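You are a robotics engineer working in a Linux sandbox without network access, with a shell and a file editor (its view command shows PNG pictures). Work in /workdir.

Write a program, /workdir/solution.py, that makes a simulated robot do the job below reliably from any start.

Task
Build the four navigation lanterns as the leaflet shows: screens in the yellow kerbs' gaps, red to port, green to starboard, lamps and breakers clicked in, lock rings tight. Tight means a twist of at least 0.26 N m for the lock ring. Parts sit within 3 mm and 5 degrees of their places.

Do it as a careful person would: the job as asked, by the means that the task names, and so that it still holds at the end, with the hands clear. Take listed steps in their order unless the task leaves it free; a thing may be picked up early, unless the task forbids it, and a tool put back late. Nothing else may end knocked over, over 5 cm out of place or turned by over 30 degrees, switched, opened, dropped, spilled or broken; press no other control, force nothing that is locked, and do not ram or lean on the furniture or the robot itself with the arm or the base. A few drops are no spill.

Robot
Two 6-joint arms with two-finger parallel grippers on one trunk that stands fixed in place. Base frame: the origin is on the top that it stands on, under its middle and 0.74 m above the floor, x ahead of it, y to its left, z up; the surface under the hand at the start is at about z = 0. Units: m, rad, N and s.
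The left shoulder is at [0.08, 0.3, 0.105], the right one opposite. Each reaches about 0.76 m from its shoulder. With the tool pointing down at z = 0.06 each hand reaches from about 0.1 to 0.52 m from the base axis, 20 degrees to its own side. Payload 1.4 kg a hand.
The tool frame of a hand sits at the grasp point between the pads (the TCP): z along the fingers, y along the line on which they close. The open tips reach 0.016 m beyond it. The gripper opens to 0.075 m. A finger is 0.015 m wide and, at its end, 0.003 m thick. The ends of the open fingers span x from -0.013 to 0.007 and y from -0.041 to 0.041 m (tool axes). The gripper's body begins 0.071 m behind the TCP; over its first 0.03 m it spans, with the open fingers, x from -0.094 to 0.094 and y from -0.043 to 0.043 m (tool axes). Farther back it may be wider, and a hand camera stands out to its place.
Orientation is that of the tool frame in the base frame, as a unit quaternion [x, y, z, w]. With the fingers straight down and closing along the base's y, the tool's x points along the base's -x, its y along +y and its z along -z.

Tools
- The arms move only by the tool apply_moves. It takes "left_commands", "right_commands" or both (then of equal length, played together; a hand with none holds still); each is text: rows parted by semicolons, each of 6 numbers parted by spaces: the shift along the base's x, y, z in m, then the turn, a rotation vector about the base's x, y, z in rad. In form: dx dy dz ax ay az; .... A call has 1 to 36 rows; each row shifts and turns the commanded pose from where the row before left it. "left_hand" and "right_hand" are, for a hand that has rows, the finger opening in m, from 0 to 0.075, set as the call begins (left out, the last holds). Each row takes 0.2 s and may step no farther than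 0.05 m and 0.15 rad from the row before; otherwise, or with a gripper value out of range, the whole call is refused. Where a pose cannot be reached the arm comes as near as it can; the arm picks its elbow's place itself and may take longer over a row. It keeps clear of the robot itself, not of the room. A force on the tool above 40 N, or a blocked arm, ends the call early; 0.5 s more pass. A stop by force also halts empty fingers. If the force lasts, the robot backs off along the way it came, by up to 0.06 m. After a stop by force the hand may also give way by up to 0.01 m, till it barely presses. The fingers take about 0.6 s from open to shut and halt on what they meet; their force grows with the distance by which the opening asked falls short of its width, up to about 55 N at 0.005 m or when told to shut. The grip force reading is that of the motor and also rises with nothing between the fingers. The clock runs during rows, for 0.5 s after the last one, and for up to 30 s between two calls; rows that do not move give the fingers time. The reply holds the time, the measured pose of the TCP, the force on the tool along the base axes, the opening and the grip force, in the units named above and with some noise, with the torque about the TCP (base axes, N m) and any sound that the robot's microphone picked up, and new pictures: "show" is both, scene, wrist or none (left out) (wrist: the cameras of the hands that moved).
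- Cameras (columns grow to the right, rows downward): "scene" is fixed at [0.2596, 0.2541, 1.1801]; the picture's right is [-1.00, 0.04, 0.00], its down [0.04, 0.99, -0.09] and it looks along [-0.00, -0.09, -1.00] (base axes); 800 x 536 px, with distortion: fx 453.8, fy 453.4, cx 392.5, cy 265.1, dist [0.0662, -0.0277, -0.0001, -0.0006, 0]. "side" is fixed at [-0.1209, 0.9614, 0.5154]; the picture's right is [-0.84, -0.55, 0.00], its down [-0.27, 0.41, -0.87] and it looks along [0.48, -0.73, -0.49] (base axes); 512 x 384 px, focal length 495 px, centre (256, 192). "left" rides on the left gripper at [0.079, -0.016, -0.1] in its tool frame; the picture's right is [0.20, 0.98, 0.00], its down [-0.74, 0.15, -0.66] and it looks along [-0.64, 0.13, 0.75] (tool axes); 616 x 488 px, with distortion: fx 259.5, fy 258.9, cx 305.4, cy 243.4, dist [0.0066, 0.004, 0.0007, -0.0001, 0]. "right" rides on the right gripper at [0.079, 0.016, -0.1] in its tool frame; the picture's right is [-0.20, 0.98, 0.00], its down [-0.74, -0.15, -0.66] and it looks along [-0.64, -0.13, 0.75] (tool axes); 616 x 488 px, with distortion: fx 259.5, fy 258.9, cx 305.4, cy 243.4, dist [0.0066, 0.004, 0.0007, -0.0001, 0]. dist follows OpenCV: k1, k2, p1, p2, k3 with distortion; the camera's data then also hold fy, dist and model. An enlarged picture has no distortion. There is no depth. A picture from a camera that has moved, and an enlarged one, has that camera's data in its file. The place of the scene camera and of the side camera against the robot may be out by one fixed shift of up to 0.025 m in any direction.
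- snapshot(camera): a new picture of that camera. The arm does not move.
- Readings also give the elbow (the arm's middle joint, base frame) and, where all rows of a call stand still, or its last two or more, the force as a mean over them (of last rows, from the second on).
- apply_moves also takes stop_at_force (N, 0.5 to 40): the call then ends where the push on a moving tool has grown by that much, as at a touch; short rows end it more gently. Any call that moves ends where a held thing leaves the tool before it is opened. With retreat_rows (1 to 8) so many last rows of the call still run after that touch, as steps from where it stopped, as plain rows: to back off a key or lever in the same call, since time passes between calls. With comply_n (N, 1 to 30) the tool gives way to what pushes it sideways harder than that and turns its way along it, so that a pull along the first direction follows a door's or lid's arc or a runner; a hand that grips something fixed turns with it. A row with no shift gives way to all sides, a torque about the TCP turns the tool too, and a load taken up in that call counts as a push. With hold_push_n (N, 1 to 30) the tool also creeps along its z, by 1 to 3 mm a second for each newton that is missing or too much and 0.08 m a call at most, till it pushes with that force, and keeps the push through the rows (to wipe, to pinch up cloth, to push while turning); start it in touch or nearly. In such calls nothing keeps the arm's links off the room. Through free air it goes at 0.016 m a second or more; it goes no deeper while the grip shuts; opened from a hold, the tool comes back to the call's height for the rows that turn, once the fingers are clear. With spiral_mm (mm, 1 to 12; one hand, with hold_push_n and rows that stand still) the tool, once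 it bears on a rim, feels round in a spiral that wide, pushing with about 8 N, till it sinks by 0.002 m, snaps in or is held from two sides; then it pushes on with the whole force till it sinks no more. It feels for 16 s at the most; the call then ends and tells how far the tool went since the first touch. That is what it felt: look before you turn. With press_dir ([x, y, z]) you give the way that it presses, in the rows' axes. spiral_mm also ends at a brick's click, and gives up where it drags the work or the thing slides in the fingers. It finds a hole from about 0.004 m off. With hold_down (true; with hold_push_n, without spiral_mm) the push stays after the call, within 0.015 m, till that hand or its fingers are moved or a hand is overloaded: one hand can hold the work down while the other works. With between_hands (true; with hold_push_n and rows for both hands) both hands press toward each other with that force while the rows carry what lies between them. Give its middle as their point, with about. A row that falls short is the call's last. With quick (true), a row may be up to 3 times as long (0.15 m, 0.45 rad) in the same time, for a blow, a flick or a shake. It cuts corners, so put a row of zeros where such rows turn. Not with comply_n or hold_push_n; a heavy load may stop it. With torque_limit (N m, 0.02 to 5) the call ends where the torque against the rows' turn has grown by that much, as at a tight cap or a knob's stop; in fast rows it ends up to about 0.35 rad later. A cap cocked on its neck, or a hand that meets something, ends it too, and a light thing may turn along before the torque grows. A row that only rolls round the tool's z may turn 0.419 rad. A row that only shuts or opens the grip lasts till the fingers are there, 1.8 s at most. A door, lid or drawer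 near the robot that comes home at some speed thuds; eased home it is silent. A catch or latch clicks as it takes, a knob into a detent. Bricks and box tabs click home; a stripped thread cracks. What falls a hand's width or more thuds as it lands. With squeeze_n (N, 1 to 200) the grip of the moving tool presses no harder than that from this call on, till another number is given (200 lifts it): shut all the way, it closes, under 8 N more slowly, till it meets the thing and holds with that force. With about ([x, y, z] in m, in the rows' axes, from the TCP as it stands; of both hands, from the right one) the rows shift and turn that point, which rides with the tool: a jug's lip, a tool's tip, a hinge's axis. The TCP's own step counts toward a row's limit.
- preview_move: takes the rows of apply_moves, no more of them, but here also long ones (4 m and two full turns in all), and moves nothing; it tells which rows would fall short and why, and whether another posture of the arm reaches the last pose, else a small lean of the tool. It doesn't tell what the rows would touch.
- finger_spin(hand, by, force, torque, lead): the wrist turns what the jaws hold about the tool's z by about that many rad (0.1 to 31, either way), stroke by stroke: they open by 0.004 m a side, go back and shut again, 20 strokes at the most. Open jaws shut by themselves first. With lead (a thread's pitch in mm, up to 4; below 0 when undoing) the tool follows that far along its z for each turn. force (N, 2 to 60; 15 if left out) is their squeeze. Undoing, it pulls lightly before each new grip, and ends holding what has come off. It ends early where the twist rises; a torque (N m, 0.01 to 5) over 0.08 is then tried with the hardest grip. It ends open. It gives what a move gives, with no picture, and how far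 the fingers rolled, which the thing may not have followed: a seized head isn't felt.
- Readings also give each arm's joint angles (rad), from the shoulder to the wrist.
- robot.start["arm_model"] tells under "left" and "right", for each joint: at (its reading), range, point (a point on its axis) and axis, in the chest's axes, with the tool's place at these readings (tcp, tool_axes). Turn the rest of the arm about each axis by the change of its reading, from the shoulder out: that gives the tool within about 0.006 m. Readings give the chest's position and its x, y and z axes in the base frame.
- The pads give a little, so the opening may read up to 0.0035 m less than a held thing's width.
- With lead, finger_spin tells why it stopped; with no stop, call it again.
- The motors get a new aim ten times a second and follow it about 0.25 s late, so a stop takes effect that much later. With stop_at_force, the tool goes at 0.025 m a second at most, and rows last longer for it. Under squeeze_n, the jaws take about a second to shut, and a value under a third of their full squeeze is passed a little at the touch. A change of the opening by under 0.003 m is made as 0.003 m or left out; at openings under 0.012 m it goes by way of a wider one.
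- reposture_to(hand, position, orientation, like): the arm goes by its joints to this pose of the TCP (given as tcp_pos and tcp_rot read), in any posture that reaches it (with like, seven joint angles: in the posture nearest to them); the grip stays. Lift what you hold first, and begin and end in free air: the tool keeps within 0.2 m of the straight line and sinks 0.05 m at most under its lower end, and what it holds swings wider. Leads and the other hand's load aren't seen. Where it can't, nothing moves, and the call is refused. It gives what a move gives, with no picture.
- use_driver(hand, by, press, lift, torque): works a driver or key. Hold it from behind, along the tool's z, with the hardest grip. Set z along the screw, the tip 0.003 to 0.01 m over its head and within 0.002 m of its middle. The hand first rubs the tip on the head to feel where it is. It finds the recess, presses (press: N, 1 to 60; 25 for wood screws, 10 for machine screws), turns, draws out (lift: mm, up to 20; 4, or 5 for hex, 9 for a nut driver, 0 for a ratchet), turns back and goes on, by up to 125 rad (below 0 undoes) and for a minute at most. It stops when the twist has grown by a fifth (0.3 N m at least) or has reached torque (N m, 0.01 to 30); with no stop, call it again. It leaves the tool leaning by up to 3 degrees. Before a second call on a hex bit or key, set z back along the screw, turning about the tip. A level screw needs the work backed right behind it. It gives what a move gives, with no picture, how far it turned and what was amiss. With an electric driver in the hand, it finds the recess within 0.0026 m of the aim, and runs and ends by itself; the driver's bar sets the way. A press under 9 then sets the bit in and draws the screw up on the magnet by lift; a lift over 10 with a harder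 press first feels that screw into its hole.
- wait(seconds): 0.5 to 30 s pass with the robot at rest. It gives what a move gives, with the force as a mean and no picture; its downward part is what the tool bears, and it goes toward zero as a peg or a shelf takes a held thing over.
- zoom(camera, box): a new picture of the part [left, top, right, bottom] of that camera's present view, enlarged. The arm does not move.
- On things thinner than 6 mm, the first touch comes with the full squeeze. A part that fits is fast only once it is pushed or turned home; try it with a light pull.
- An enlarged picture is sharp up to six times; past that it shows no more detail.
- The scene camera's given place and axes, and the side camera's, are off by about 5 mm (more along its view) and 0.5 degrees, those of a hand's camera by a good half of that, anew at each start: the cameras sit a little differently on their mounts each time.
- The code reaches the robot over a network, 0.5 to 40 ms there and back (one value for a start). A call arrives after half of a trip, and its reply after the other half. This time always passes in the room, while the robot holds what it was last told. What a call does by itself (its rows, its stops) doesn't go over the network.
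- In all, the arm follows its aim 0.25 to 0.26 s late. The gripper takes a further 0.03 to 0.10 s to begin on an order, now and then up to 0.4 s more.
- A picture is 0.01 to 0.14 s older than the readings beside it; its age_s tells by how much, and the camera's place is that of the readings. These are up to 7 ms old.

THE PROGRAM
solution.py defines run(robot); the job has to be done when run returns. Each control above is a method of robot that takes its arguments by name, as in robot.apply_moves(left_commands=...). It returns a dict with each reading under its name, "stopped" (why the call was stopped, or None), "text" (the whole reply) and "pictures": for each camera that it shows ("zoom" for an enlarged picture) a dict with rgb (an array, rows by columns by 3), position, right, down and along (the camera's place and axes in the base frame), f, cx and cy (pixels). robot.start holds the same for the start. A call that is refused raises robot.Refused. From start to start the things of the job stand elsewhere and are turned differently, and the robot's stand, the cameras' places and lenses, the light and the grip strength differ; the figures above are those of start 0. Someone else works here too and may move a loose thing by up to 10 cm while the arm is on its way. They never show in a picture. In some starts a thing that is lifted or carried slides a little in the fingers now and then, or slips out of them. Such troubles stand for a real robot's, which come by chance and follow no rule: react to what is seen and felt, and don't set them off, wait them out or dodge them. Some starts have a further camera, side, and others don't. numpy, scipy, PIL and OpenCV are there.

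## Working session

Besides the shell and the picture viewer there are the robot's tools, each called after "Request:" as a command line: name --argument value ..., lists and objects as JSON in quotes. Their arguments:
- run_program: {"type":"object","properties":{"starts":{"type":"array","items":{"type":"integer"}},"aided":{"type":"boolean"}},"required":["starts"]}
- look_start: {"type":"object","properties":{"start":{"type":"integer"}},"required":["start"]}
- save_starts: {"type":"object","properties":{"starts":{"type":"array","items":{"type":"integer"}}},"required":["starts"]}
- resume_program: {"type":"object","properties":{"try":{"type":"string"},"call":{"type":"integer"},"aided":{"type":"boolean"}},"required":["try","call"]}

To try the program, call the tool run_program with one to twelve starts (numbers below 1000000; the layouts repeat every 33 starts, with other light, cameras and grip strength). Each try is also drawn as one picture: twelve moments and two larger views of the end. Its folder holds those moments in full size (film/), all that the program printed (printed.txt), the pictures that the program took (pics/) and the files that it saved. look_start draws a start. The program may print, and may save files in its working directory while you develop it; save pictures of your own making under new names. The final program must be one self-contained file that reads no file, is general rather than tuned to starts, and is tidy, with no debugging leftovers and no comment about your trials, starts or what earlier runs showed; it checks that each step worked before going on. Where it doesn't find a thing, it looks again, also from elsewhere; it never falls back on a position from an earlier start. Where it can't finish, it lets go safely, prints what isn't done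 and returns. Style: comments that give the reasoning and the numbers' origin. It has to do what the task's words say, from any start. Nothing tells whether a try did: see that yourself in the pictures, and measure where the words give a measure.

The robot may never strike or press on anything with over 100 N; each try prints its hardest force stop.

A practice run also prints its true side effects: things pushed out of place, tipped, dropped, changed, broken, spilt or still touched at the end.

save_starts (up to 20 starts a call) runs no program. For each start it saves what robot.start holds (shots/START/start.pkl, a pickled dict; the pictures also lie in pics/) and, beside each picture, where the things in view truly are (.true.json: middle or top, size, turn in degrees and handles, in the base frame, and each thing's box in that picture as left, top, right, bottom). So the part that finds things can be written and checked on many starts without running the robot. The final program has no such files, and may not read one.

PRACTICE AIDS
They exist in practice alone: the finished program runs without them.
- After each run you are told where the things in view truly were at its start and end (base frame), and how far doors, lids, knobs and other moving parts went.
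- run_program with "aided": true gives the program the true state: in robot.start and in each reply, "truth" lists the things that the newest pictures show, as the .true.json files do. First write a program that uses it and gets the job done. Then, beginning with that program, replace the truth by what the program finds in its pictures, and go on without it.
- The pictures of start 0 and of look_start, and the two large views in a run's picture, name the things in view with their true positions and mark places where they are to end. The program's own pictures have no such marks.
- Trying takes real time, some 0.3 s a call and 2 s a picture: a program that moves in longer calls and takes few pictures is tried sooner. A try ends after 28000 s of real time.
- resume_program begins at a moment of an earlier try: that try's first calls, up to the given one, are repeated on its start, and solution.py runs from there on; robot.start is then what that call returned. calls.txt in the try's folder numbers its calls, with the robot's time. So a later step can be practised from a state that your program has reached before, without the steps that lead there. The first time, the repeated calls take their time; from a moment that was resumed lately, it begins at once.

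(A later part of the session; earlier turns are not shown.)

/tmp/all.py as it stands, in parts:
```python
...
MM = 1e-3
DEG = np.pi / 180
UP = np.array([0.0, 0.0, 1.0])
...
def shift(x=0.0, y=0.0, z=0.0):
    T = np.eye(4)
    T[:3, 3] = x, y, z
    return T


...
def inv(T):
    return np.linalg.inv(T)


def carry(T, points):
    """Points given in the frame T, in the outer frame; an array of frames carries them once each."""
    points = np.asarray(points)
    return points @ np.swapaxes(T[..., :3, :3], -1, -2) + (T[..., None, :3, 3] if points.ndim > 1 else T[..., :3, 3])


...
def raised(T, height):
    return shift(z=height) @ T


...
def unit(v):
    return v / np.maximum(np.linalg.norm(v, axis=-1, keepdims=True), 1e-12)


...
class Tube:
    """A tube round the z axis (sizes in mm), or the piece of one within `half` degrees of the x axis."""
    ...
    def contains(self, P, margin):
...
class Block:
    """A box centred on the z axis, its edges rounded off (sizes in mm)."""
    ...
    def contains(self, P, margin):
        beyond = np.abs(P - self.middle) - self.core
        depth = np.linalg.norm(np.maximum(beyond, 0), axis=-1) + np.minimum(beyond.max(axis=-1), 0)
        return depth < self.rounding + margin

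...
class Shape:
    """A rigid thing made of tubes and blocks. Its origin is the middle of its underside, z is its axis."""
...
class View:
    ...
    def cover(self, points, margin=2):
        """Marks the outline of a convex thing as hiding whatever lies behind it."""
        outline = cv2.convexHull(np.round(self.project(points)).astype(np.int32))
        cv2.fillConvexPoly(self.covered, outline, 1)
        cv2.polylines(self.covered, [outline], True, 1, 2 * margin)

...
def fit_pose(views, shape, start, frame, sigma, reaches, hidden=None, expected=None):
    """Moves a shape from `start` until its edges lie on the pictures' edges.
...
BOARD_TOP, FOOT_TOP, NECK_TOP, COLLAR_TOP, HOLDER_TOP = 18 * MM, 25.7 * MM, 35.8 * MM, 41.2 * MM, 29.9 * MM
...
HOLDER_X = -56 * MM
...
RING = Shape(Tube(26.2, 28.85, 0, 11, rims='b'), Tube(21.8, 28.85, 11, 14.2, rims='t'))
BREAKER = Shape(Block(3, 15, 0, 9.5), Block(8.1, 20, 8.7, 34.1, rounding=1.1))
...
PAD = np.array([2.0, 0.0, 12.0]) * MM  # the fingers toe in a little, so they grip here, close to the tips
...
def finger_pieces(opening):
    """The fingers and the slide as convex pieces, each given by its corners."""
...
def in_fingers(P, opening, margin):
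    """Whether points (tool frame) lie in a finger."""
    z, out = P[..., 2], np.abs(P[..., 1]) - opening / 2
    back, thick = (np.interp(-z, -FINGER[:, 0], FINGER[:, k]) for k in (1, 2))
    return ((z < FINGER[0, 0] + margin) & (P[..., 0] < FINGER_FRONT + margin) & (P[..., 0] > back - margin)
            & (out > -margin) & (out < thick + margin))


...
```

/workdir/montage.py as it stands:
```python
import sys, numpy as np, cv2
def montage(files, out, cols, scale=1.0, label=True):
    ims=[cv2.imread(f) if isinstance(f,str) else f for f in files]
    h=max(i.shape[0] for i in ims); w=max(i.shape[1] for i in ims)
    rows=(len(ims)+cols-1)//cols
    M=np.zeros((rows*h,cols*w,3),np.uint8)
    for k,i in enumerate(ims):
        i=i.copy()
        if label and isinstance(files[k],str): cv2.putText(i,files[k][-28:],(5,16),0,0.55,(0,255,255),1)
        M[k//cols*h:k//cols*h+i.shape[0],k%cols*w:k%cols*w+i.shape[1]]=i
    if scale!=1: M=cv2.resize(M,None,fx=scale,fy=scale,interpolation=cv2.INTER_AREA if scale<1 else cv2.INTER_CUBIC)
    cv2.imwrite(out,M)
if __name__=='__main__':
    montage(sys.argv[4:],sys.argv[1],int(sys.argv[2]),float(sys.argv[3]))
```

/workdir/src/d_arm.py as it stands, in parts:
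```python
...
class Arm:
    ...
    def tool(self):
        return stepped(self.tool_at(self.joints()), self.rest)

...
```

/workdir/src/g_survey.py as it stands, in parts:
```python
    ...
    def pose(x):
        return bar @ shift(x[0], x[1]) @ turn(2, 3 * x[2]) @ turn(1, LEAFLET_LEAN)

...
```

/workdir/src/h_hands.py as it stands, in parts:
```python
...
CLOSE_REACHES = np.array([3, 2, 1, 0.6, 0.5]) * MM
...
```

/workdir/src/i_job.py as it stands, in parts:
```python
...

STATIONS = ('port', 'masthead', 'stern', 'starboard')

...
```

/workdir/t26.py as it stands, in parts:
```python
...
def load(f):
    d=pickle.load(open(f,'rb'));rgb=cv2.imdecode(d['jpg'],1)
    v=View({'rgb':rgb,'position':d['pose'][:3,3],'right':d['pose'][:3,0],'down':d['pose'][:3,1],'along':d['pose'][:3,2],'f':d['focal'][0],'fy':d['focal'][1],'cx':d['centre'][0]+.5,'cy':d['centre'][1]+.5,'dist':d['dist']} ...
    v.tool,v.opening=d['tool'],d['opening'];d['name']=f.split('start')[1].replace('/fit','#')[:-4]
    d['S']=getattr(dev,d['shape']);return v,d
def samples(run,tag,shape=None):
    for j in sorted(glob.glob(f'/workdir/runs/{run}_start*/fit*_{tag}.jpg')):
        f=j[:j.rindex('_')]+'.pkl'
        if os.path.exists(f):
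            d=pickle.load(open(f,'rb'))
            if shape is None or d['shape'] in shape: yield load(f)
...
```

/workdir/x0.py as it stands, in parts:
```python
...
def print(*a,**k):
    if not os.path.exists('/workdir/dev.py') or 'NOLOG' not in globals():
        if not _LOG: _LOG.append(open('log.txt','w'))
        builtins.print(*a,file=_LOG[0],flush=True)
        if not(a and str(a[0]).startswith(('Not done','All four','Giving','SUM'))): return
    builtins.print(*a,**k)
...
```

View /workdir/tmp/m.jpg

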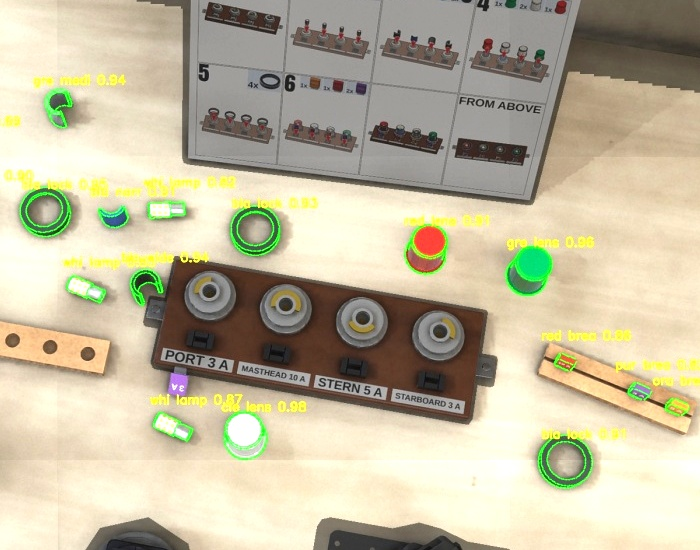

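```bash
cd /workdir && ls runs/018_start25/pics | sed -n 100,140p | tr '\n' ' '; python -c "
import cv2,numpy as np,pickle
o=[]
for n in ('040','041','043'):
    d=pickle.load(open(f'runs/018_start25/fit{n}.pkl','rb'));im=cv2.imdecode(d['jpg'],1)
    o.append(cv2.resize((255*(im[10:330,160:470]/255.)**.5).astype(np.uint8),None,fx=1.7,fy=1.7,interpolation=cv2.INTER_CUBIC))
cv2.imwrite('tmp/m.jpg',np.hstack(o))"; sed -n 60,86p runs/018_start25/log.txt | cut -c1-120
```

```text
112_scene.png 117_zoom.json 117_zoom.png 127_zoom.json 127_zoom.png 129_right.json 129_right.png 136_zoom.json 136_zoom.png 138_zoom.json 138_zoom.png 140_right.json 140_right.png 148_zoom.json 148_zoom.png 150_zoom.json 150_zoom.png 153_right.json 153_right.png 161_zoom.json 161_zoom.png 163_zoom.json 163_zoom.png 165_right.json 165_right.png 172_zoom.json 172_zoom.png 174_zoom.json 174_zoom.png 176_right.json 176_right.png 184_zoom.json 184_zoom.png 186_zoom.json 186_zoom.png 188_right.json 188_right.png 195_zoom.json 195_zoom.png 197_zoom.json 197_zoom.png RESULT [-2.4 -1.0  0.0  0.0  0.0  0.0]
   hold #31 c121 0.83 45 [ 1.0  0.3 -1.2 -0.2  2.2 -0.1] 
   in seat [-3.3 -0.2  1.6  0.4  1.9  0.2]
   hold #32 c123 0.72 57 [-1.1 -0.1  1.2  0.7 -2.2  0.4] 
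TRY port breaker [-0.2 -1.7] -0.0
   sight #33 c125 0.94 553 [-0.1  0.1  0.0  0.0  0.0  0.0] 
   over [ 0.3  0.2 -0.1  0.2 -0.1 -0.1]
   down 1.9 [ 0.1  0.5  3.6  0.5 -0.2 -0.1]
   down -3.0 [-0.4  0.3  0.7  0.5 -0.2 -0.1]
RESULT [-0.2 -1.7  0.0  0.0  0.0  0.0]
   hold #34 c132 0.8 46 [ 1.2  0.3 -1.4 -0.3  2.6 -0.0] 
   in seat [-2.7 -1.3  2.0  0.7  2.3  0.1]
   hold #35 c134 0.7 58 [-1.1 -0.1  1.2  0.7 -2.7  0.4] 
TRY port breaker [ 2.1 -1.6] -0.0
   sight #36 c136 0.94 537 [ 0.1 -0.0 -0.1 -0.1 -0.0 -0.0] 
   over [-0.3  0.1 -0.4  0.1 -0.1  0.2]
   down 1.9 [ 0.0  0.7  3.0  0.2 -0.2  0.2]
   down -3.0 [ 0.6  1.4 -0.9  0.5 -0.4  0.2]
RESULT [ 2.1 -1.6  0.0  0.0  0.0  0.0]
   hold #37 c142 0.86 42 [ 1.0  0.3 -1.2 -0.2  2.5  0.2] 
   in seat [ 0.6  0.1 -0.1  0.5  2.1  0.2]
   hold #38 c144 0.69 57 [-1.2 -0.2  1.4  0.6 -2.5  0.2] 
TRY port breaker [1.6 0.7] 0.0
   sight #39 c146 0.93 533 [-0.6  0.3  0.0  0.0 -0.1  0.1] 
   over [-0.1  0.1  0.4  0.1  0.1 -0.0]
   down 1.9 [ 1.4 -0.4  3.7 -0.0 -0.3 -0.4]
   down -3.0 [ 1.4 -0.0 -1.4 -0.0 -0.3 -0.4]
```

View /workdir/tmp/m.jpg

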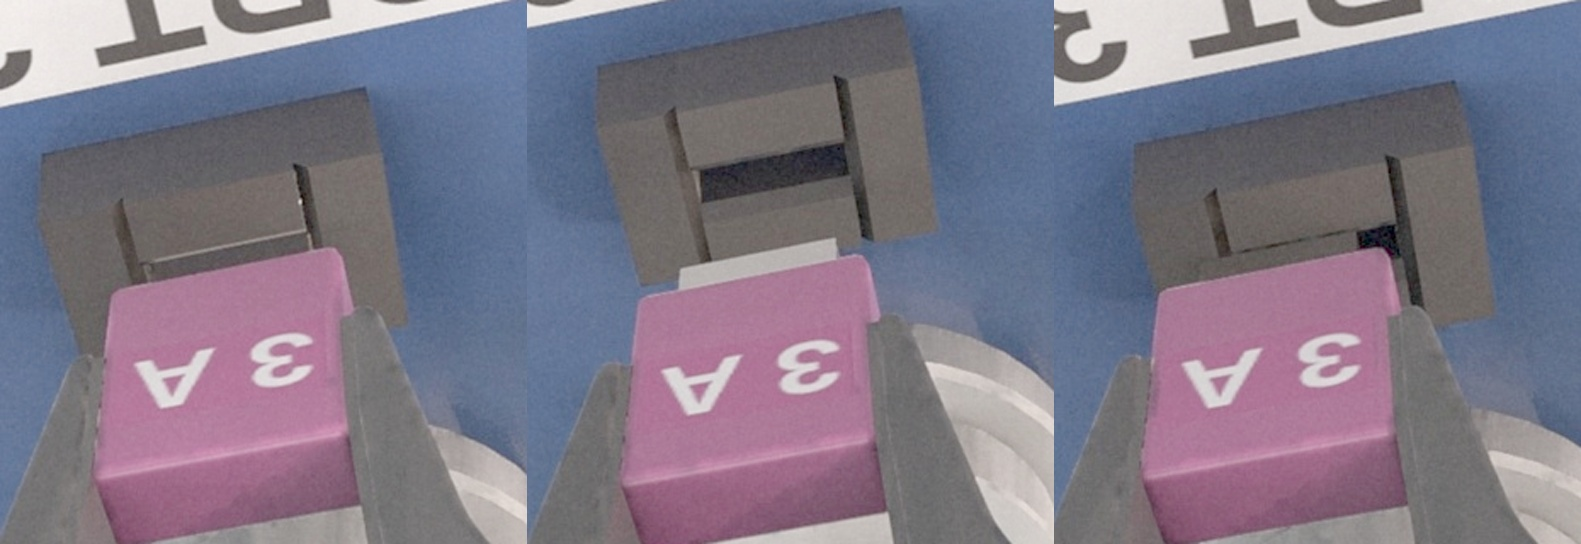

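```bash
cd /workdir && for s in 24 25; do echo start $s; awk '/^== /{p=($0~/wide/)} p' runs/018_start$s/log.txt | grep -v "feel\|sight\|over" | cut -c1-110 | head -34; done
```

```text
start 24
== starboard wide screen t=1042 cpu=40
   black wide screen 0.88 [411.0  -2.5  18.0] [('R', 6, 6, 34, 0.0, 8.1, 325, -290)]
   lag right [ 1.6 -0.6  4.4  0.7 -0.5 -0.0]
   locate #136 c578 0.9 228 [ 0.5  2.3 -0.3 -0.2 -0.0  5.3] 
   at grip [ 1.8 -1.4  1.9 -0.2 -0.6 -0.3]
   gripped 32.8 of 33.7 13.2
   hold #137 c586 0.89 190 [ 0.4  0.0 -0.6 -0.1 -0.1 -0.3] 
TRY starboard wide screen [0.0 0.0] -0.0
   down 0.4 [ 0.3 -0.5  5.1  0.3 -0.2 -0.2]
   down -3.0 [ 0.6 -0.4  0.3  0.1  0.1 -0.3]
RESULT [-1.6 -0.2  0.0  0.0  0.0  0.0]
   hold #139 c593 0.85 176 [ 0.0  0.0 -0.1  0.0 -0.0 -0.1] 
   in seat [-0.3 -0.3  0.3  0.1 -0.0 -0.3]
   hold #140 c595 0.87 190 [-0.0 -0.0  0.0 -0.0  0.0  0.1] 
TRY starboard wide screen [0.3 2.6] 2.8
   down 0.4 [ 0.8 -0.4  5.2  0.0 -0.3 -0.1]
   down -3.0 [-0.3 -0.4  0.1 -0.1  0.0 -0.2]
RESULT [-1.6  0.6  0.0  0.0  0.0  0.0]
   hold #142 c603 0.88 172 [ 0.0  0.0 -0.1  0.0  0.0 -0.1] 
   in seat [-1.2  0.6  0.2 -0.2 -0.0  2.7]
   hold #143 c605 0.89 190 [-0.0 -0.0  0.0 -0.0  0.0  0.1] 
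TRY starboard wide screen [-1.4  1.0] 0.1
   down 0.4 [ 0.1 -0.2  1.1 -0.1 -0.3 -0.2]
   down -3.0 [ 0.5 -0.2  0.0 -0.1 -0.3 -0.2]
RESULT [-1.4  1.0  0.0  0.0  0.0  0.0]
   hold #145 c613 0.86 175 [ 0.0  0.0 -0.1  0.0 -0.1 -0.0] 
   in seat [-0.5  0.9 -0.0 -0.1 -0.3 -0.2]
   hold #146 c615 0.89 190 [-0.0 -0.0  0.0 -0.0  0.1 -0.0] 
TRY starboard wide screen [-2.4 -1.0] -2.3
   down 0.4 [ 1.0 -0.1  4.9 -0.1 -0.4  0.1]
   down -3.0 [ 0.9  0.7  0.4  0.2 -0.3  0.0]
RESULT [-2.4 -0.6  0.0  0.0  0.0  0.0]
   hold #148 c624 0.83 173 [ 0.0  0.0 -0.1  0.0 -0.1 -0.1] 
   in seat [-1.0  0.5  0.3  0.3 -0.3 -2.3]
start 25
== starboard wide screen t=1031 cpu=55
   black wide screen 0.94 [331.3  75.0  18.0] [('R', 14, 14, 34, 0.0, 7.5, 161, -122), ('R', 0, 0, 34, 0.0, 7.
   locate #124 c572 0.94 251 [ 0.8  0.3 -0.2 -0.1 -0.1 -2.5] 
   at grip [-1.4 -1.0 -1.8 -0.2  0.1 -0.1]
   gripped 32.9 of 33.7 13.6
   hold #125 c581 0.91 207 [-0.1 -0.2 -1.0 -0.1  0.2  0.1] 
   set down [-0.3 -0.4 -0.4  0.3 -0.0 -0.2]
   black wide screen 1.00 [ 164.4 -118.7   18.0] [('R', 0, 0, 34, 0.0, 7.4, 328, -274)]
   locate #126 c591 0.91 229 [ 0.2 -1.4 -0.2 -0.4 -0.2 -0.2] 
   at grip [-0.1 -0.1 -0.1  0.1 -0.1  0.0]
   gripped 32.9 of 33.7 14.1
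   hold #127 c600 0.87 185 [-0.3 -0.4  0.3 -0.3 -0.2 -1.3] 
TRY starboard wide screen [0.0 0.0] -0.0
   down 0.4 [ 0.8 -0.1  5.5 -0.0 -0.3 -0.2]
   down -3.0 [ 0.3  0.4  0.6 -0.1 -0.2 -0.5]
RESULT [-1.5  0.0  0.0  0.0  0.0  0.0]
   hold #129 c616 0.78 171 [-0.1 -0.0 -0.0  0.1 -0.6 -0.2] 
   in seat [-0.3 -0.1  0.5  0.3 -0.3 -0.4]
   hold #130 c618 0.87 186 [ 0.0 -0.0 -0.0 -0.0 -0.0  0.1] 
TRY starboard wide screen [0.3 2.6] 2.8
   down 0.4 [-0.2 -0.4  5.5 -0.0 -0.3 -0.1]
   down -3.0 [ 0.2 -0.7  0.5  0.0 -0.1 -0.1]
RESULT [-2.0  1.7  0.0  0.0  0.0  0.0]
   hold #132 c628 0.81 170 [ 0.0  0.0 -0.0  0.0 -0.0 -0.1] 
   in seat [-0.8  0.4  0.3 -0.1 -0.2  2.8]
   hold #133 c630 0.87 186 [-0.0 -0.0  0.1 -0.0  0.0  0.2] 
TRY starboard wide screen [-1.4  1.0] 0.1
   down 0.4 [-0.7 -0.0  5.2  0.1 -0.4  0.0]
   down -3.0 [ 0.4 -0.0  0.3  0.1 -0.3  0.0]
RESULT [-2.3  0.5  0.0  0.0  0.0  0.0]
   hold #135 c637 0.83 169 [ 0.1  0.0 -0.1  0.1 -0.1 -0.2] 
   in seat [-0.6 -0.3  0.4  0.0 -0.4  0.3]
   hold #136 c639 0.86 186 [-0.0 -0.0  0.1 -0.0  0.0  0.1] 
TRY starboard wide screen [-2.4 -1.0] -2.3
```

```bash
cd /workdir && for s in 24 25; do awk '/^TRY/{printf "\n%s | ",$0} /  feel/{printf "f%s(%s %s %s) ",$2,$3,$4,$5} /^RESULT/{printf "=> %s %s %s",$2,$3,$4}' runs/018_start$s/log.txt | grep " f0" | sed 's/\[//g; s/TRY //; s/masthead //; s/starboard //' | cut -c1-250 | awk '{n=split($0,a,"f[0-9]+\\("); print substr($0,1,index($0,"|")), n-1, "calls; last", substr(a[n],1,50)}'; done
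```

```text
port breaker 0.3 2.6] 0.0 | 1 calls; last  0.3 -2.5) => 0.6 0.0 0.0
port breaker -1.4  1.0] -0.0 | 1 calls; last  2.5 -1.1) =>  1.1 -0.1
port breaker -0.2 -1.7] -0.0 | 8 calls; last  4.8 -0.6) =>  4.6 -2.2
port breaker 1.6 0.7] 0.0 | 5 calls; last  3.9 -2.6) =>  5.5 -1.9
lamp 0.3 2.6] 0.0 | 2 calls; last -1.0 -2.3 -5.6) => -0.7 0.3 0.0
lamp -1.4  1.0] -0.0 | 12 calls; last -0.2 0.1 -4.0) => None  
lamp -2.4 -1.0] 0.0 | 1 calls; last  0.1 -0.4) => None  
lamp -0.2 -1.7] 0.0 | 1 calls; last -0.3 0.2 -5.1) => -0.5 -1.5 0.0
lamp  2.1 -1.6] -0.0 | 10 calls; last  1.9 -3.3) => None  
lamp 1.6 0.7] 0.0 | 3 calls; last -0.7 -1.3 -5.7) 
narrow screen 0.3 2.6] -0.3 | 1 calls; last -1.5 -0.2 -5.7) => -1.2 2.4 0.0
narrow screen -0.2 -1.7] -1.8 | 1 calls; last -0.6 0.7 -5.5) => -0.8 -1.0 0.0
narrow screen  2.1 -1.6] -1.4 | 1 calls; last -1.5 0.9 -5.3) =>  0.6 -0.7
narrow screen 1.6 0.7] 1.5 | 2 calls; last -0.7 0.4 -5.2) 
lens 0.0 0.0] -0.0 | 1 calls; last  0.9 -0.9) =>  0.9 -0.9
lens 0.3 2.6] -0.0 | 1 calls; last -1.2 -2.8 -4.8) => -0.9 -0.2 0.0
lens -1.4  1.0] 0.0 | 1 calls; last  0.2 -1.3) => -1.2 -0.3 0.0
lens -2.4 -1.0] 0.0 | 2 calls; last  0.2 0.1) => -2.2 -0.9 0.0
lens  2.1 -1.6] 0.0 | 5 calls; last -1.8 -0.3 -4.5) =>  0.3 -1.8
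wide screen 0.0 0.0] -0.0 | 1 calls; last -1.6 -0.2 -3.5) => -1.6 -0.2 0.0
wide screen 0.3 2.6] 2.8 | 1 calls; last -1.9 -1.9 -4.1) => -1.6 0.6 0.0
wide screen -2.4 -1.0] -2.3 | 1 calls; last  0.0 0.4) => -2.4 -0.6 0.0
wide screen -0.2 -1.7] 0.7 | 10 calls; last -1.4 0.4 -3.6) => -1.6 -1.3 0.0
wide screen  2.1 -1.6] 1.7 | 10 calls; last  2.8 -2.6) => None  
wide screen 1.6 0.7] 0.7 | 15 calls; last  1.6 -1.7)
lens 0.0 0.0] 0.0 | 1 calls; last -1.2 -0.9 -2.9) => -1.2 -0.9 0.0
lens 0.3 2.6] -0.0 | 6 calls; last -1.5 -1.9 -5.2) => 0.3 2.6 0.0
lens -2.4 -1.0] -0.0 | 2 calls; last -0.6 -0.3 -5.1) => -2.4 -1.0 0.0
lens  2.1 -1.6] 0.0 | 2 calls; last -2.4 -0.0 -5.4) =>  2.1 -1.6
lens 1.6 0.7] 0.0 | 1 calls; last -2.5 -1.8 -3.8) => 1.6 0.7 0.0
port breaker 0.0 0.0] 0.0 | 1 calls; last -0.3 -0.3 -4.2) => -0.3 -0.3 0.0
lamp 0.0 0.0] -0.0 | 1 calls; last  -0.9 1.4) => -0.9 1.4 0.0
lamp 0.3 2.6] 0.0 | 10 calls; last  2.4 -2.3) => None  
lamp -1.4  1.0] -0.0 | 10 calls; last  1.8 -2.3) => None  
lamp -2.4 -1.0] 0.0 | 12 calls; last -0.9 -0.9 -0
lamp -0.2 -1.7] 0.0 | 2 calls; last -2.3 -2.3 -6.2) => -2.5 -4.0 0.0
lamp  2.1 -1.6] -0.0 | 2 calls; last -4.2 -2.4 -6.9) => -2.1 -3.9 0.0
lamp 1.6 0.7] 0.0 | 8 calls; last -2.7 -3.8 -4.5) 
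narrow screen 0.3 2.6] -0.3 | 1 calls; last -1.0 -1.1 -5.3) => -0.7 1.5 0.0
narrow screen  2.1 -1.6] -1.4 | 2 calls; last -1.7 0.0 -5.3) =>  0.4 -1.5
lens 0.0 0.0] -0.0 | 1 calls; last  1.3 -1.2) =>  1.3 -1.2
lens 0.3 2.6] -0.0 | 1 calls; last -0.2 -1.4 -4.5) => 0.2 1.2 0.0
lens -1.4  1.0] 0.0 | 1 calls; last  1.3 -1.4) => -0.0 -0.4 0.0
lens -2.4 -1.0] 0.0 | 2 calls; last  1.6 -0.0) => -0.7 -1.1 0.0
lens -0.2 -1.7] 0.0 | 1 calls; last  1.4 0.8) =>  1.2 -0.9
lens  2.1 -1.6] 0.0 | 3 calls; last -0.2 0.1 -4.4) =>  1.9 -1.4
wide screen 0.0 0.0] -0.0 | 10 calls; last -1.5 0.0 -4.6) => -1.5 0.0 0.0
wide screen 0.3 2.6] 2.8 | 1 calls; last -2.3 -0.9 -4.6) => -2.0 1.7 0.0
wide screen -1.4  1.0] 0.1 | 1 calls; last -0.9 -0.6 -3.7) => -2.3 0.5 0.0
wide screen -2.4 -1.0] -2.3 | 8 calls; last  0.3 1.3) => -2.1 0.3 0.0
wide screen -0.2 -1.7] 0.7 | 10 calls; last  2.3 -3.0) => None  
wide screen  2.1 -1.6] 1.7 | 10 calls; last  1.3 -3.0) => None  
wide screen 1.6 0.7] 0.7 | 14 calls; last  2.5 -2.3
lens 0.3 2.6] -0.0 | 1 calls; last -1.2 -2.1 -4.3) => 0.3 2.6 0.0
lens -1.4  1.0] 0.0 | 3 calls; last -0.1 -1.3 -3.7) => -1.4 1.0 0.0
lens -2.4 -1.0] -0.0 | 3 calls; last  0.8 -1.2) => -2.4 -1.0 0.0
lens  2.1 -1.6] 0.0 | 9 calls; last -1.3 0.3 -2.5) =>  0.8 -1.3
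```

```bash
cd /workdir && cat t26.py t28.py dev.py; python - <<'E'
import glob,re,collections,numpy as np
S=collections.defaultdict(list)
for d in sorted(glob.glob('runs/01[68]_*')):
    name=''
    for l in open(d+'/log.txt'):
        if l.startswith('=='): name=' '.join(l.split(' t=')[0].split()[2:])
        m=re.match(r'   seated #\d+ c\d+ (\S+) (\d+)',l)
        if m: S[name].append(float(m[1]))
for k,v in S.items(): print(k,len(v),np.sort(v)[:12],np.median(v))
E
```

```text
from dev import *
import dev
def load(f):
    d=pickle.load(open(f,'rb'));rgb=cv2.imdecode(d['jpg'],1)
    v=View({'rgb':rgb,'position':d['pose'][:3,3],'right':d['pose'][:3,0],'down':d['pose'][:3,1],'along':d['pose'][:3,2],'f':d['focal'][0],'fy':d['focal'][1],'cx':d['centre'][0]+.5,'cy':d['centre'][1]+.5,'dist':d['dist']},'left')
    v.tool,v.opening=d['tool'],d['opening'];d['name']=f.split('start')[1].replace('/fit','#')[:-4]
    d['S']=getattr(dev,d['shape']);return v,d
def samples(run,tag,shape=None):
    for j in sorted(glob.glob(f'/workdir/runs/{run}_start*/fit*_{tag}.jpg')):
        f=j[:j.rindex('_')]+'.pkl'
        if os.path.exists(f):
            d=pickle.load(open(f,'rb'))
            if shape is None or d['shape'] in shape: yield load(f)
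def crop(v,im,P,size=260,k=1):
    px=v.project(P);c=(px.min(0)+px.max(0))/2;w=np.ptp(px,axis=0).max()*1.35
    M=np.c_[np.eye(2)*size/w/k,size/2-(c+.5)*size/w];return cv2.warpAffine(im,M,(size,size),flags=cv2.INTER_AREA)
if __name__=='__main__':
    ims=[];last=None
    for v,d in samples('016','hold',['BREAKER']):
        if d['name'].split('#')[0]==last and len(ims)%3: continue
        last=d['name'].split('#')[0]
        hidden=lambda P:in_fingers(carry(inv(v.tool),P),v.opening,.7*MM)
        im=crop(v,draw(v,BREAKER,d['fit'],hidden,k=1),carry(d['fit'],BREAKER.hull),300);cv2.putText(im,d['name'],(3,15),0,.5,(0,255,255),1);ims.append(im)
    print(len(ims));montage(ims[:20],'tmp/m.jpg',5)
from t26 import *
import collections
R=collections.defaultdict(list)
for tag in('locate','hold','seated'):
    seen=set()
    for j in sorted(glob.glob(f'/workdir/runs/016_start*/fit*_{tag}.jpg')):
        d=pickle.load(open(j[:j.rindex('_')]+'.pkl','rb'));S=getattr(dev,d['shape'])
        a,b=carry(d['fit'],S.middle),carry(d['expected'],S.middle);e=(a-b)@d['pose'][:3,:3]
        los=unit(b-d['pose'][:3,3]);up=unit(np.cross(los,d['pose'][:3,0]));rt=np.cross(up,los)
        R[tag,d['shape']].append(np.r_[(a-b)@los,(a-b)@up,(a-b)@rt,(a-b)[2]]*1000)
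for k,v in sorted(R.items()):
    v=np.array(v);print(k,len(v),'median los,down,right,z',np.median(v,0),'iqr/1.35',(np.percentile(v,75,0)-np.percentile(v,25,0))/1.35)

import pickle,glob,json,sys,os,linecache
NOLOG=1
_src=''.join(open(f).read() for f in sorted(glob.glob('/workdir/src/[a-y]_*.py')))+'\n\n'+open('/workdir/x0.py').read()
open('/tmp/all.py','w').write(_src)
exec(compile(_src,'/tmp/all.py','exec'))
from montage import montage
def draw(view,shape,T,hidden=None,im=None,col=(0,255,0),k=2):
    if im is None: im=cv2.resize((255*(view.rgb[:,:,::-1]/255.)**.7).astype(np.uint8),None,fx=k,fy=k,interpolation=cv2.INTER_CUBIC)
    for a in outline_in(view,shape,T,hidden)[1]: cv2.circle(im,tuple(np.round((a+.5)*k-.5).astype(int)),1,col,-1)
    return im
def show6(T): 
    s=six_of(T);return np.r_[s[:3]*1000,s[3:]/DEG]
lamp 44 [0.46 0.47 0.5  0.5  0.51 0.51 0.51 0.53 0.54 0.54 0.54 0.56] 0.65
wide screen 22 [0.51 0.72 0.74 0.74 0.79 0.84 0.86 0.87 0.9  0.9  0.9  0.91] 0.905
narrow screen 14 [0.61 0.63 0.64 0.65 0.71 0.95 0.96 0.97 0.97 0.97 0.98 0.99] 0.965
medium screen 10 [0.83 0.85 0.85 0.86 0.89 0.9  0.93 0.94 0.94 0.96] 0.895
breaker 44 [0.21 0.31 0.35 0.49 0.55 0.59 0.59 0.6  0.61 0.66 0.66 0.68] 0.83
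lens 38 [0.66 0.69 0.71 0.72 0.72 0.76 0.76 0.76 0.77 0.77 0.79 0.79] 0.85
lock ring 65 [0.54 0.54 0.54 0.55 0.55 0.55 0.56 0.56 0.57 0.57 0.57 0.58] 0.67
```

```bash
cd /workdir && cat > t33.py <<'E'
from t26 import *
import collections
R=collections.defaultdict(list)
for run in sys.argv[1:]:
  for v,d in samples(run,'seated'):
    S=d['S'];E=d['expected']
    if S is RING: continue
    for piece in finger_pieces(v.opening): v.cover(carry(v.tool,piece),3)
    x=HOLDER_X if S is BREAKER else 0
    base=shift(E[0,3],E[1,3])
    lan=Shape(Tube(0, 29.9, 0, FOOT_TOP / MM), Tube(0, 24.5, 0, NECK_TOP / MM),Tube(8.25, 12, 0, COLLAR_TOP / MM))
    hid=(lambda P:Block(18,30,0,29.9).contains(carry(inv(raised(E,-E[2,3])),P),-.4*MM)) if S is BREAKER else (lambda P:lan.contains(carry(inv(base),P),-.4*MM))
    f=fit_pose([v],S,E,shift(*carry(E,S.middle)),[1.5*MM,1.5*MM,3*MM,2*DEG,2*DEG,6*DEG],CLOSE_REACHES,hid,E)
    a,b=carry(f.pose,S.middle),carry(E,S.middle);fw=unit((b-v.pose[:3,3])*[1,1,0]);rt=np.cross(fw,UP);los=unit(b-v.pose[:3,3])
    e=a-b;e0=e-los*e[2]/los[2]
    R[d['shape']].append([f.support,*(np.array([e@fw,e@rt,e[2],e0@fw,e0@rt])*1000)])
np.set_printoptions(precision=2)
for k,v in R.items():
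    v=np.array(v);print(k,len(v),'supports',np.sort(v[:,0])[:8]);v=v[v[:,0]>.6]
    print('    median sup,fw,rt,z,fw0,rt0',np.median(v,0),'sd',(np.percentile(v,75,0)-np.percentile(v,25,0))/1.35)
E
python t33.py 016 018
```

```text
LAMP 44 supports [0.74 0.74 0.76 0.76 0.76 0.77 0.78 0.78]
    median sup,fw,rt,z,fw0,rt0 [ 0.88 -0.04  0.21  0.12  0.06  0.21] sd [0.08 0.36 0.35 2.01 0.27 0.35]
WIDE_SCREEN 22 supports [0.67 0.73 0.73 0.77 0.79 0.79 0.81 0.83]
    median sup,fw,rt,z,fw0,rt0 [ 0.88  0.04  0.59 -0.05  0.19  0.59] sd [0.08 0.76 0.76 0.47 0.63 0.76]
NARROW_SCREEN 14 supports [0.60 0.62 0.65 0.66 0.75 0.84 0.96 0.97]
    median sup,fw,rt,z,fw0,rt0 [ 0.96 -0.55  0.54  0.19 -0.31  0.54] sd [0.22 0.54 0.63 0.25 0.54 0.63]
MEDIUM_SCREEN 10 supports [0.86 0.88 0.88 0.89 0.89 0.89 0.90 0.92]
    median sup,fw,rt,z,fw0,rt0 [0.89 0.30 0.50 0.17 0.35 0.50] sd [0.02 0.39 0.33 0.06 0.36 0.33]
BREAKER 44 supports [0.39 0.41 0.45 0.47 0.49 0.71 0.73 0.74]
    median sup,fw,rt,z,fw0,rt0 [ 0.91 -0.92 -0.11  1.19 -0.11 -0.11] sd [0.07 0.31 0.16 0.71 0.32 0.16]
LENS 38 supports [0.57 0.64 0.67 0.70 0.72 0.74 0.75 0.77]
    median sup,fw,rt,z,fw0,rt0 [ 0.84 -0.75  0.54  0.47 -0.34  0.54] sd [0.07 0.70 0.45 0.76 0.55 0.45]
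```

```bash
cd /workdir && cat > t34.py <<'E'
from t26 import *
seated=[x for r in('016','018') for x in samples(r,'seated',['BREAKER'])]
H=list(samples('018','hold',['BREAKER']))
np.set_printoptions(precision=2)
for blade,body in [((3,15,0,9.5),(8.1,20,8.7,34.1,1.1)),((3,15,0,9.5),(8.2,20.3,8.7,34.1,1.1)),((3,15,0,9.5),(8.1,20.3,8.5,34.3,1.1)),((3,15,0,9.5),(8.1,20.2,8.7,34.1,.6)),((3,15,0,9.5),(8.1,20.4,8.7,34.1,1.1)),((3,15,-.6,9.5),(8.1,20.2,8.7,34.1,1.1)),((3,15,.6,9.5),(8.1,20.2,8.7,34.1,1.1)),((2,15,0,9.5),(8.1,20.2,8.7,34.1,1.1))]:
    S=Shape(Block(*blade),Block(*body));R=[]
    for v,d in seated:
        E=d['expected']
        for piece in finger_pieces(v.opening): v.cover(carry(v.tool,piece),3)
        hid=lambda P:Block(18,30,0,29.9).contains(carry(inv(raised(E,-E[2,3])),P),-.4*MM)
        f=fit_pose([v],S,E,shift(*carry(E,S.middle)),[1.5*MM,1.5*MM,3*MM,2*DEG,2*DEG,6*DEG],CLOSE_REACHES,hid,E)
        if f.support>.6: R.append([f.support,(carry(f.pose,S.middle)-carry(E,S.middle))[2]*1000])
    Z={0:[],1:[]}
    for v,d in H:
        if not d['name'].startswith('25'): continue
        E=d['fit'];low=E[2,3]<.03
        hid=lambda P:in_fingers(carry(inv(v.tool),P),v.opening,.7*MM)|(low&(P[...,2]<.0295))
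        f=fit_pose([v],S,E,v.tool@shift(*PAD),[2*MM,.5*MM,2*MM,DEG,4*DEG,3*DEG],CLOSE_REACHES,hid)
        Z[int(low)].append([f.support,carry(inv(v.tool)@f.pose,S.middle)[2]*1000,carry(inv(v.tool)@f.pose,[0,0,0])[0]*1000])
    print(blade,body,len(R),np.median(R,0),'free',np.median(Z[0],0),'in',np.median(Z[1],0))
E
python t34.py
```

```text
(3, 15, 0, 9.5) (8.1, 20, 8.7, 34.1, 1.1) 39 [0.91 1.19] free [ 0.68 24.28 -2.68] in [ 0.86 22.07  0.31]
(3, 15, 0, 9.5) (8.2, 20.3, 8.7, 34.1, 1.1) 39 [0.91 0.07] free [ 0.71 24.86 -3.00] in [ 0.88 22.76 -0.06]
(3, 15, 0, 9.5) (8.1, 20.3, 8.5, 34.3, 1.1) 39 [0.90 0.19] free [ 0.71 24.58 -2.91] in [ 0.89 22.58 -0.23]
(3, 15, 0, 9.5) (8.1, 20.2, 8.7, 34.1, 0.6) 39 [ 0.94 -0.83] free [ 0.75 24.85 -1.69] in [ 0.86 24.12 -1.02]
(3, 15, 0, 9.5) (8.1, 20.4, 8.7, 34.1, 1.1) 39 [ 0.92 -0.05] free [ 0.70 24.36 -2.74] in [ 0.89 22.03  0.28]
(3, 15, -0.6, 9.5) (8.1, 20.2, 8.7, 34.1, 1.1) 39 [0.91 0.66] free [ 0.67 24.94 -3.26] in [ 0.86 22.36  0.23]
(3, 15, 0.6, 9.5) (8.1, 20.2, 8.7, 34.1, 1.1) 39 [0.91 0.66] free [ 0.73 23.74 -2.17] in [ 0.86 21.88  0.17]
(2, 15, 0, 9.5) (8.1, 20.2, 8.7, 34.1, 1.1) 39 [0.92 0.68] free [ 0.69 23.72 -1.86] in [ 0.89 22.04  0.23]
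```

```bash
cd /workdir && sed -i 's/^for blade,body in .*/for blade,body in [((b,15,z,9.5),(8,w,8.7,34.1,r)) for b,z in((3,0),(2,0),(2,.4)) for w,r in((20,.6),(20,.3),(20.1,.7),(19.9,.1))]:/' t34.py && python t34.py
```

```text
(3, 15, 0, 9.5) (8, 20, 8.7, 34.1, 0.6) 39 [0.93 0.07] free [ 0.70 24.28 -1.37] in [ 0.83 23.81 -0.87]
(3, 15, 0, 9.5) (8, 20, 8.7, 34.1, 0.3) 39 [ 0.93 -1.09] free [ 0.76 25.37 -2.09] in [ 0.85 24.71 -1.51]
(3, 15, 0, 9.5) (8, 20.1, 8.7, 34.1, 0.7) 39 [0.93 0.21] free [ 0.68 25.13 -3.16] in [ 0.88 23.29 -0.48]
(3, 15, 0, 9.5) (8, 19.9, 8.7, 34.1, 0.1) 39 [ 0.93 -1.60] free [ 0.75 25.90 -2.53] in [ 0.82 24.27 -1.42]
(2, 15, 0, 9.5) (8, 20, 8.7, 34.1, 0.6) 39 [0.94 0.09] free [ 0.65 24.69 -2.36] in [ 0.86 23.71 -0.74]
(2, 15, 0, 9.5) (8, 20, 8.7, 34.1, 0.3) 39 [ 0.92 -1.06] free [ 0.72 25.26 -2.09] in [ 0.86 24.50 -1.42]
(2, 15, 0, 9.5) (8, 20.1, 8.7, 34.1, 0.7) 39 [0.94 0.19] free [ 0.67 24.43 -2.23] in [ 0.88 23.15 -0.41]
(2, 15, 0, 9.5) (8, 19.9, 8.7, 34.1, 0.1) 39 [ 0.92 -1.62] free [ 0.71 25.61 -2.45] in [ 0.84 24.29 -1.43]
(2, 15, 0.4, 9.5) (8, 20, 8.7, 34.1, 0.6) 39 [0.93 0.03] free [ 0.74 24.22 -1.94] in [ 0.86 23.46 -0.72]
(2, 15, 0.4, 9.5) (8, 20, 8.7, 34.1, 0.3) 39 [ 0.93 -1.07] free [ 0.83 24.88 -2.11] in [ 0.85 24.02 -1.25]
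(2, 15, 0.4, 9.5) (8, 20.1, 8.7, 34.1, 0.7) 39 [0.92 0.32] free [ 0.71 23.94 -1.78] in [ 0.87 22.90 -0.41]
(2, 15, 0.4, 9.5) (8, 19.9, 8.7, 34.1, 0.1) 39 [ 0.92 -1.59] free [ 0.82 25.21 -2.44] in [ 0.83 24.08 -1.44]
```

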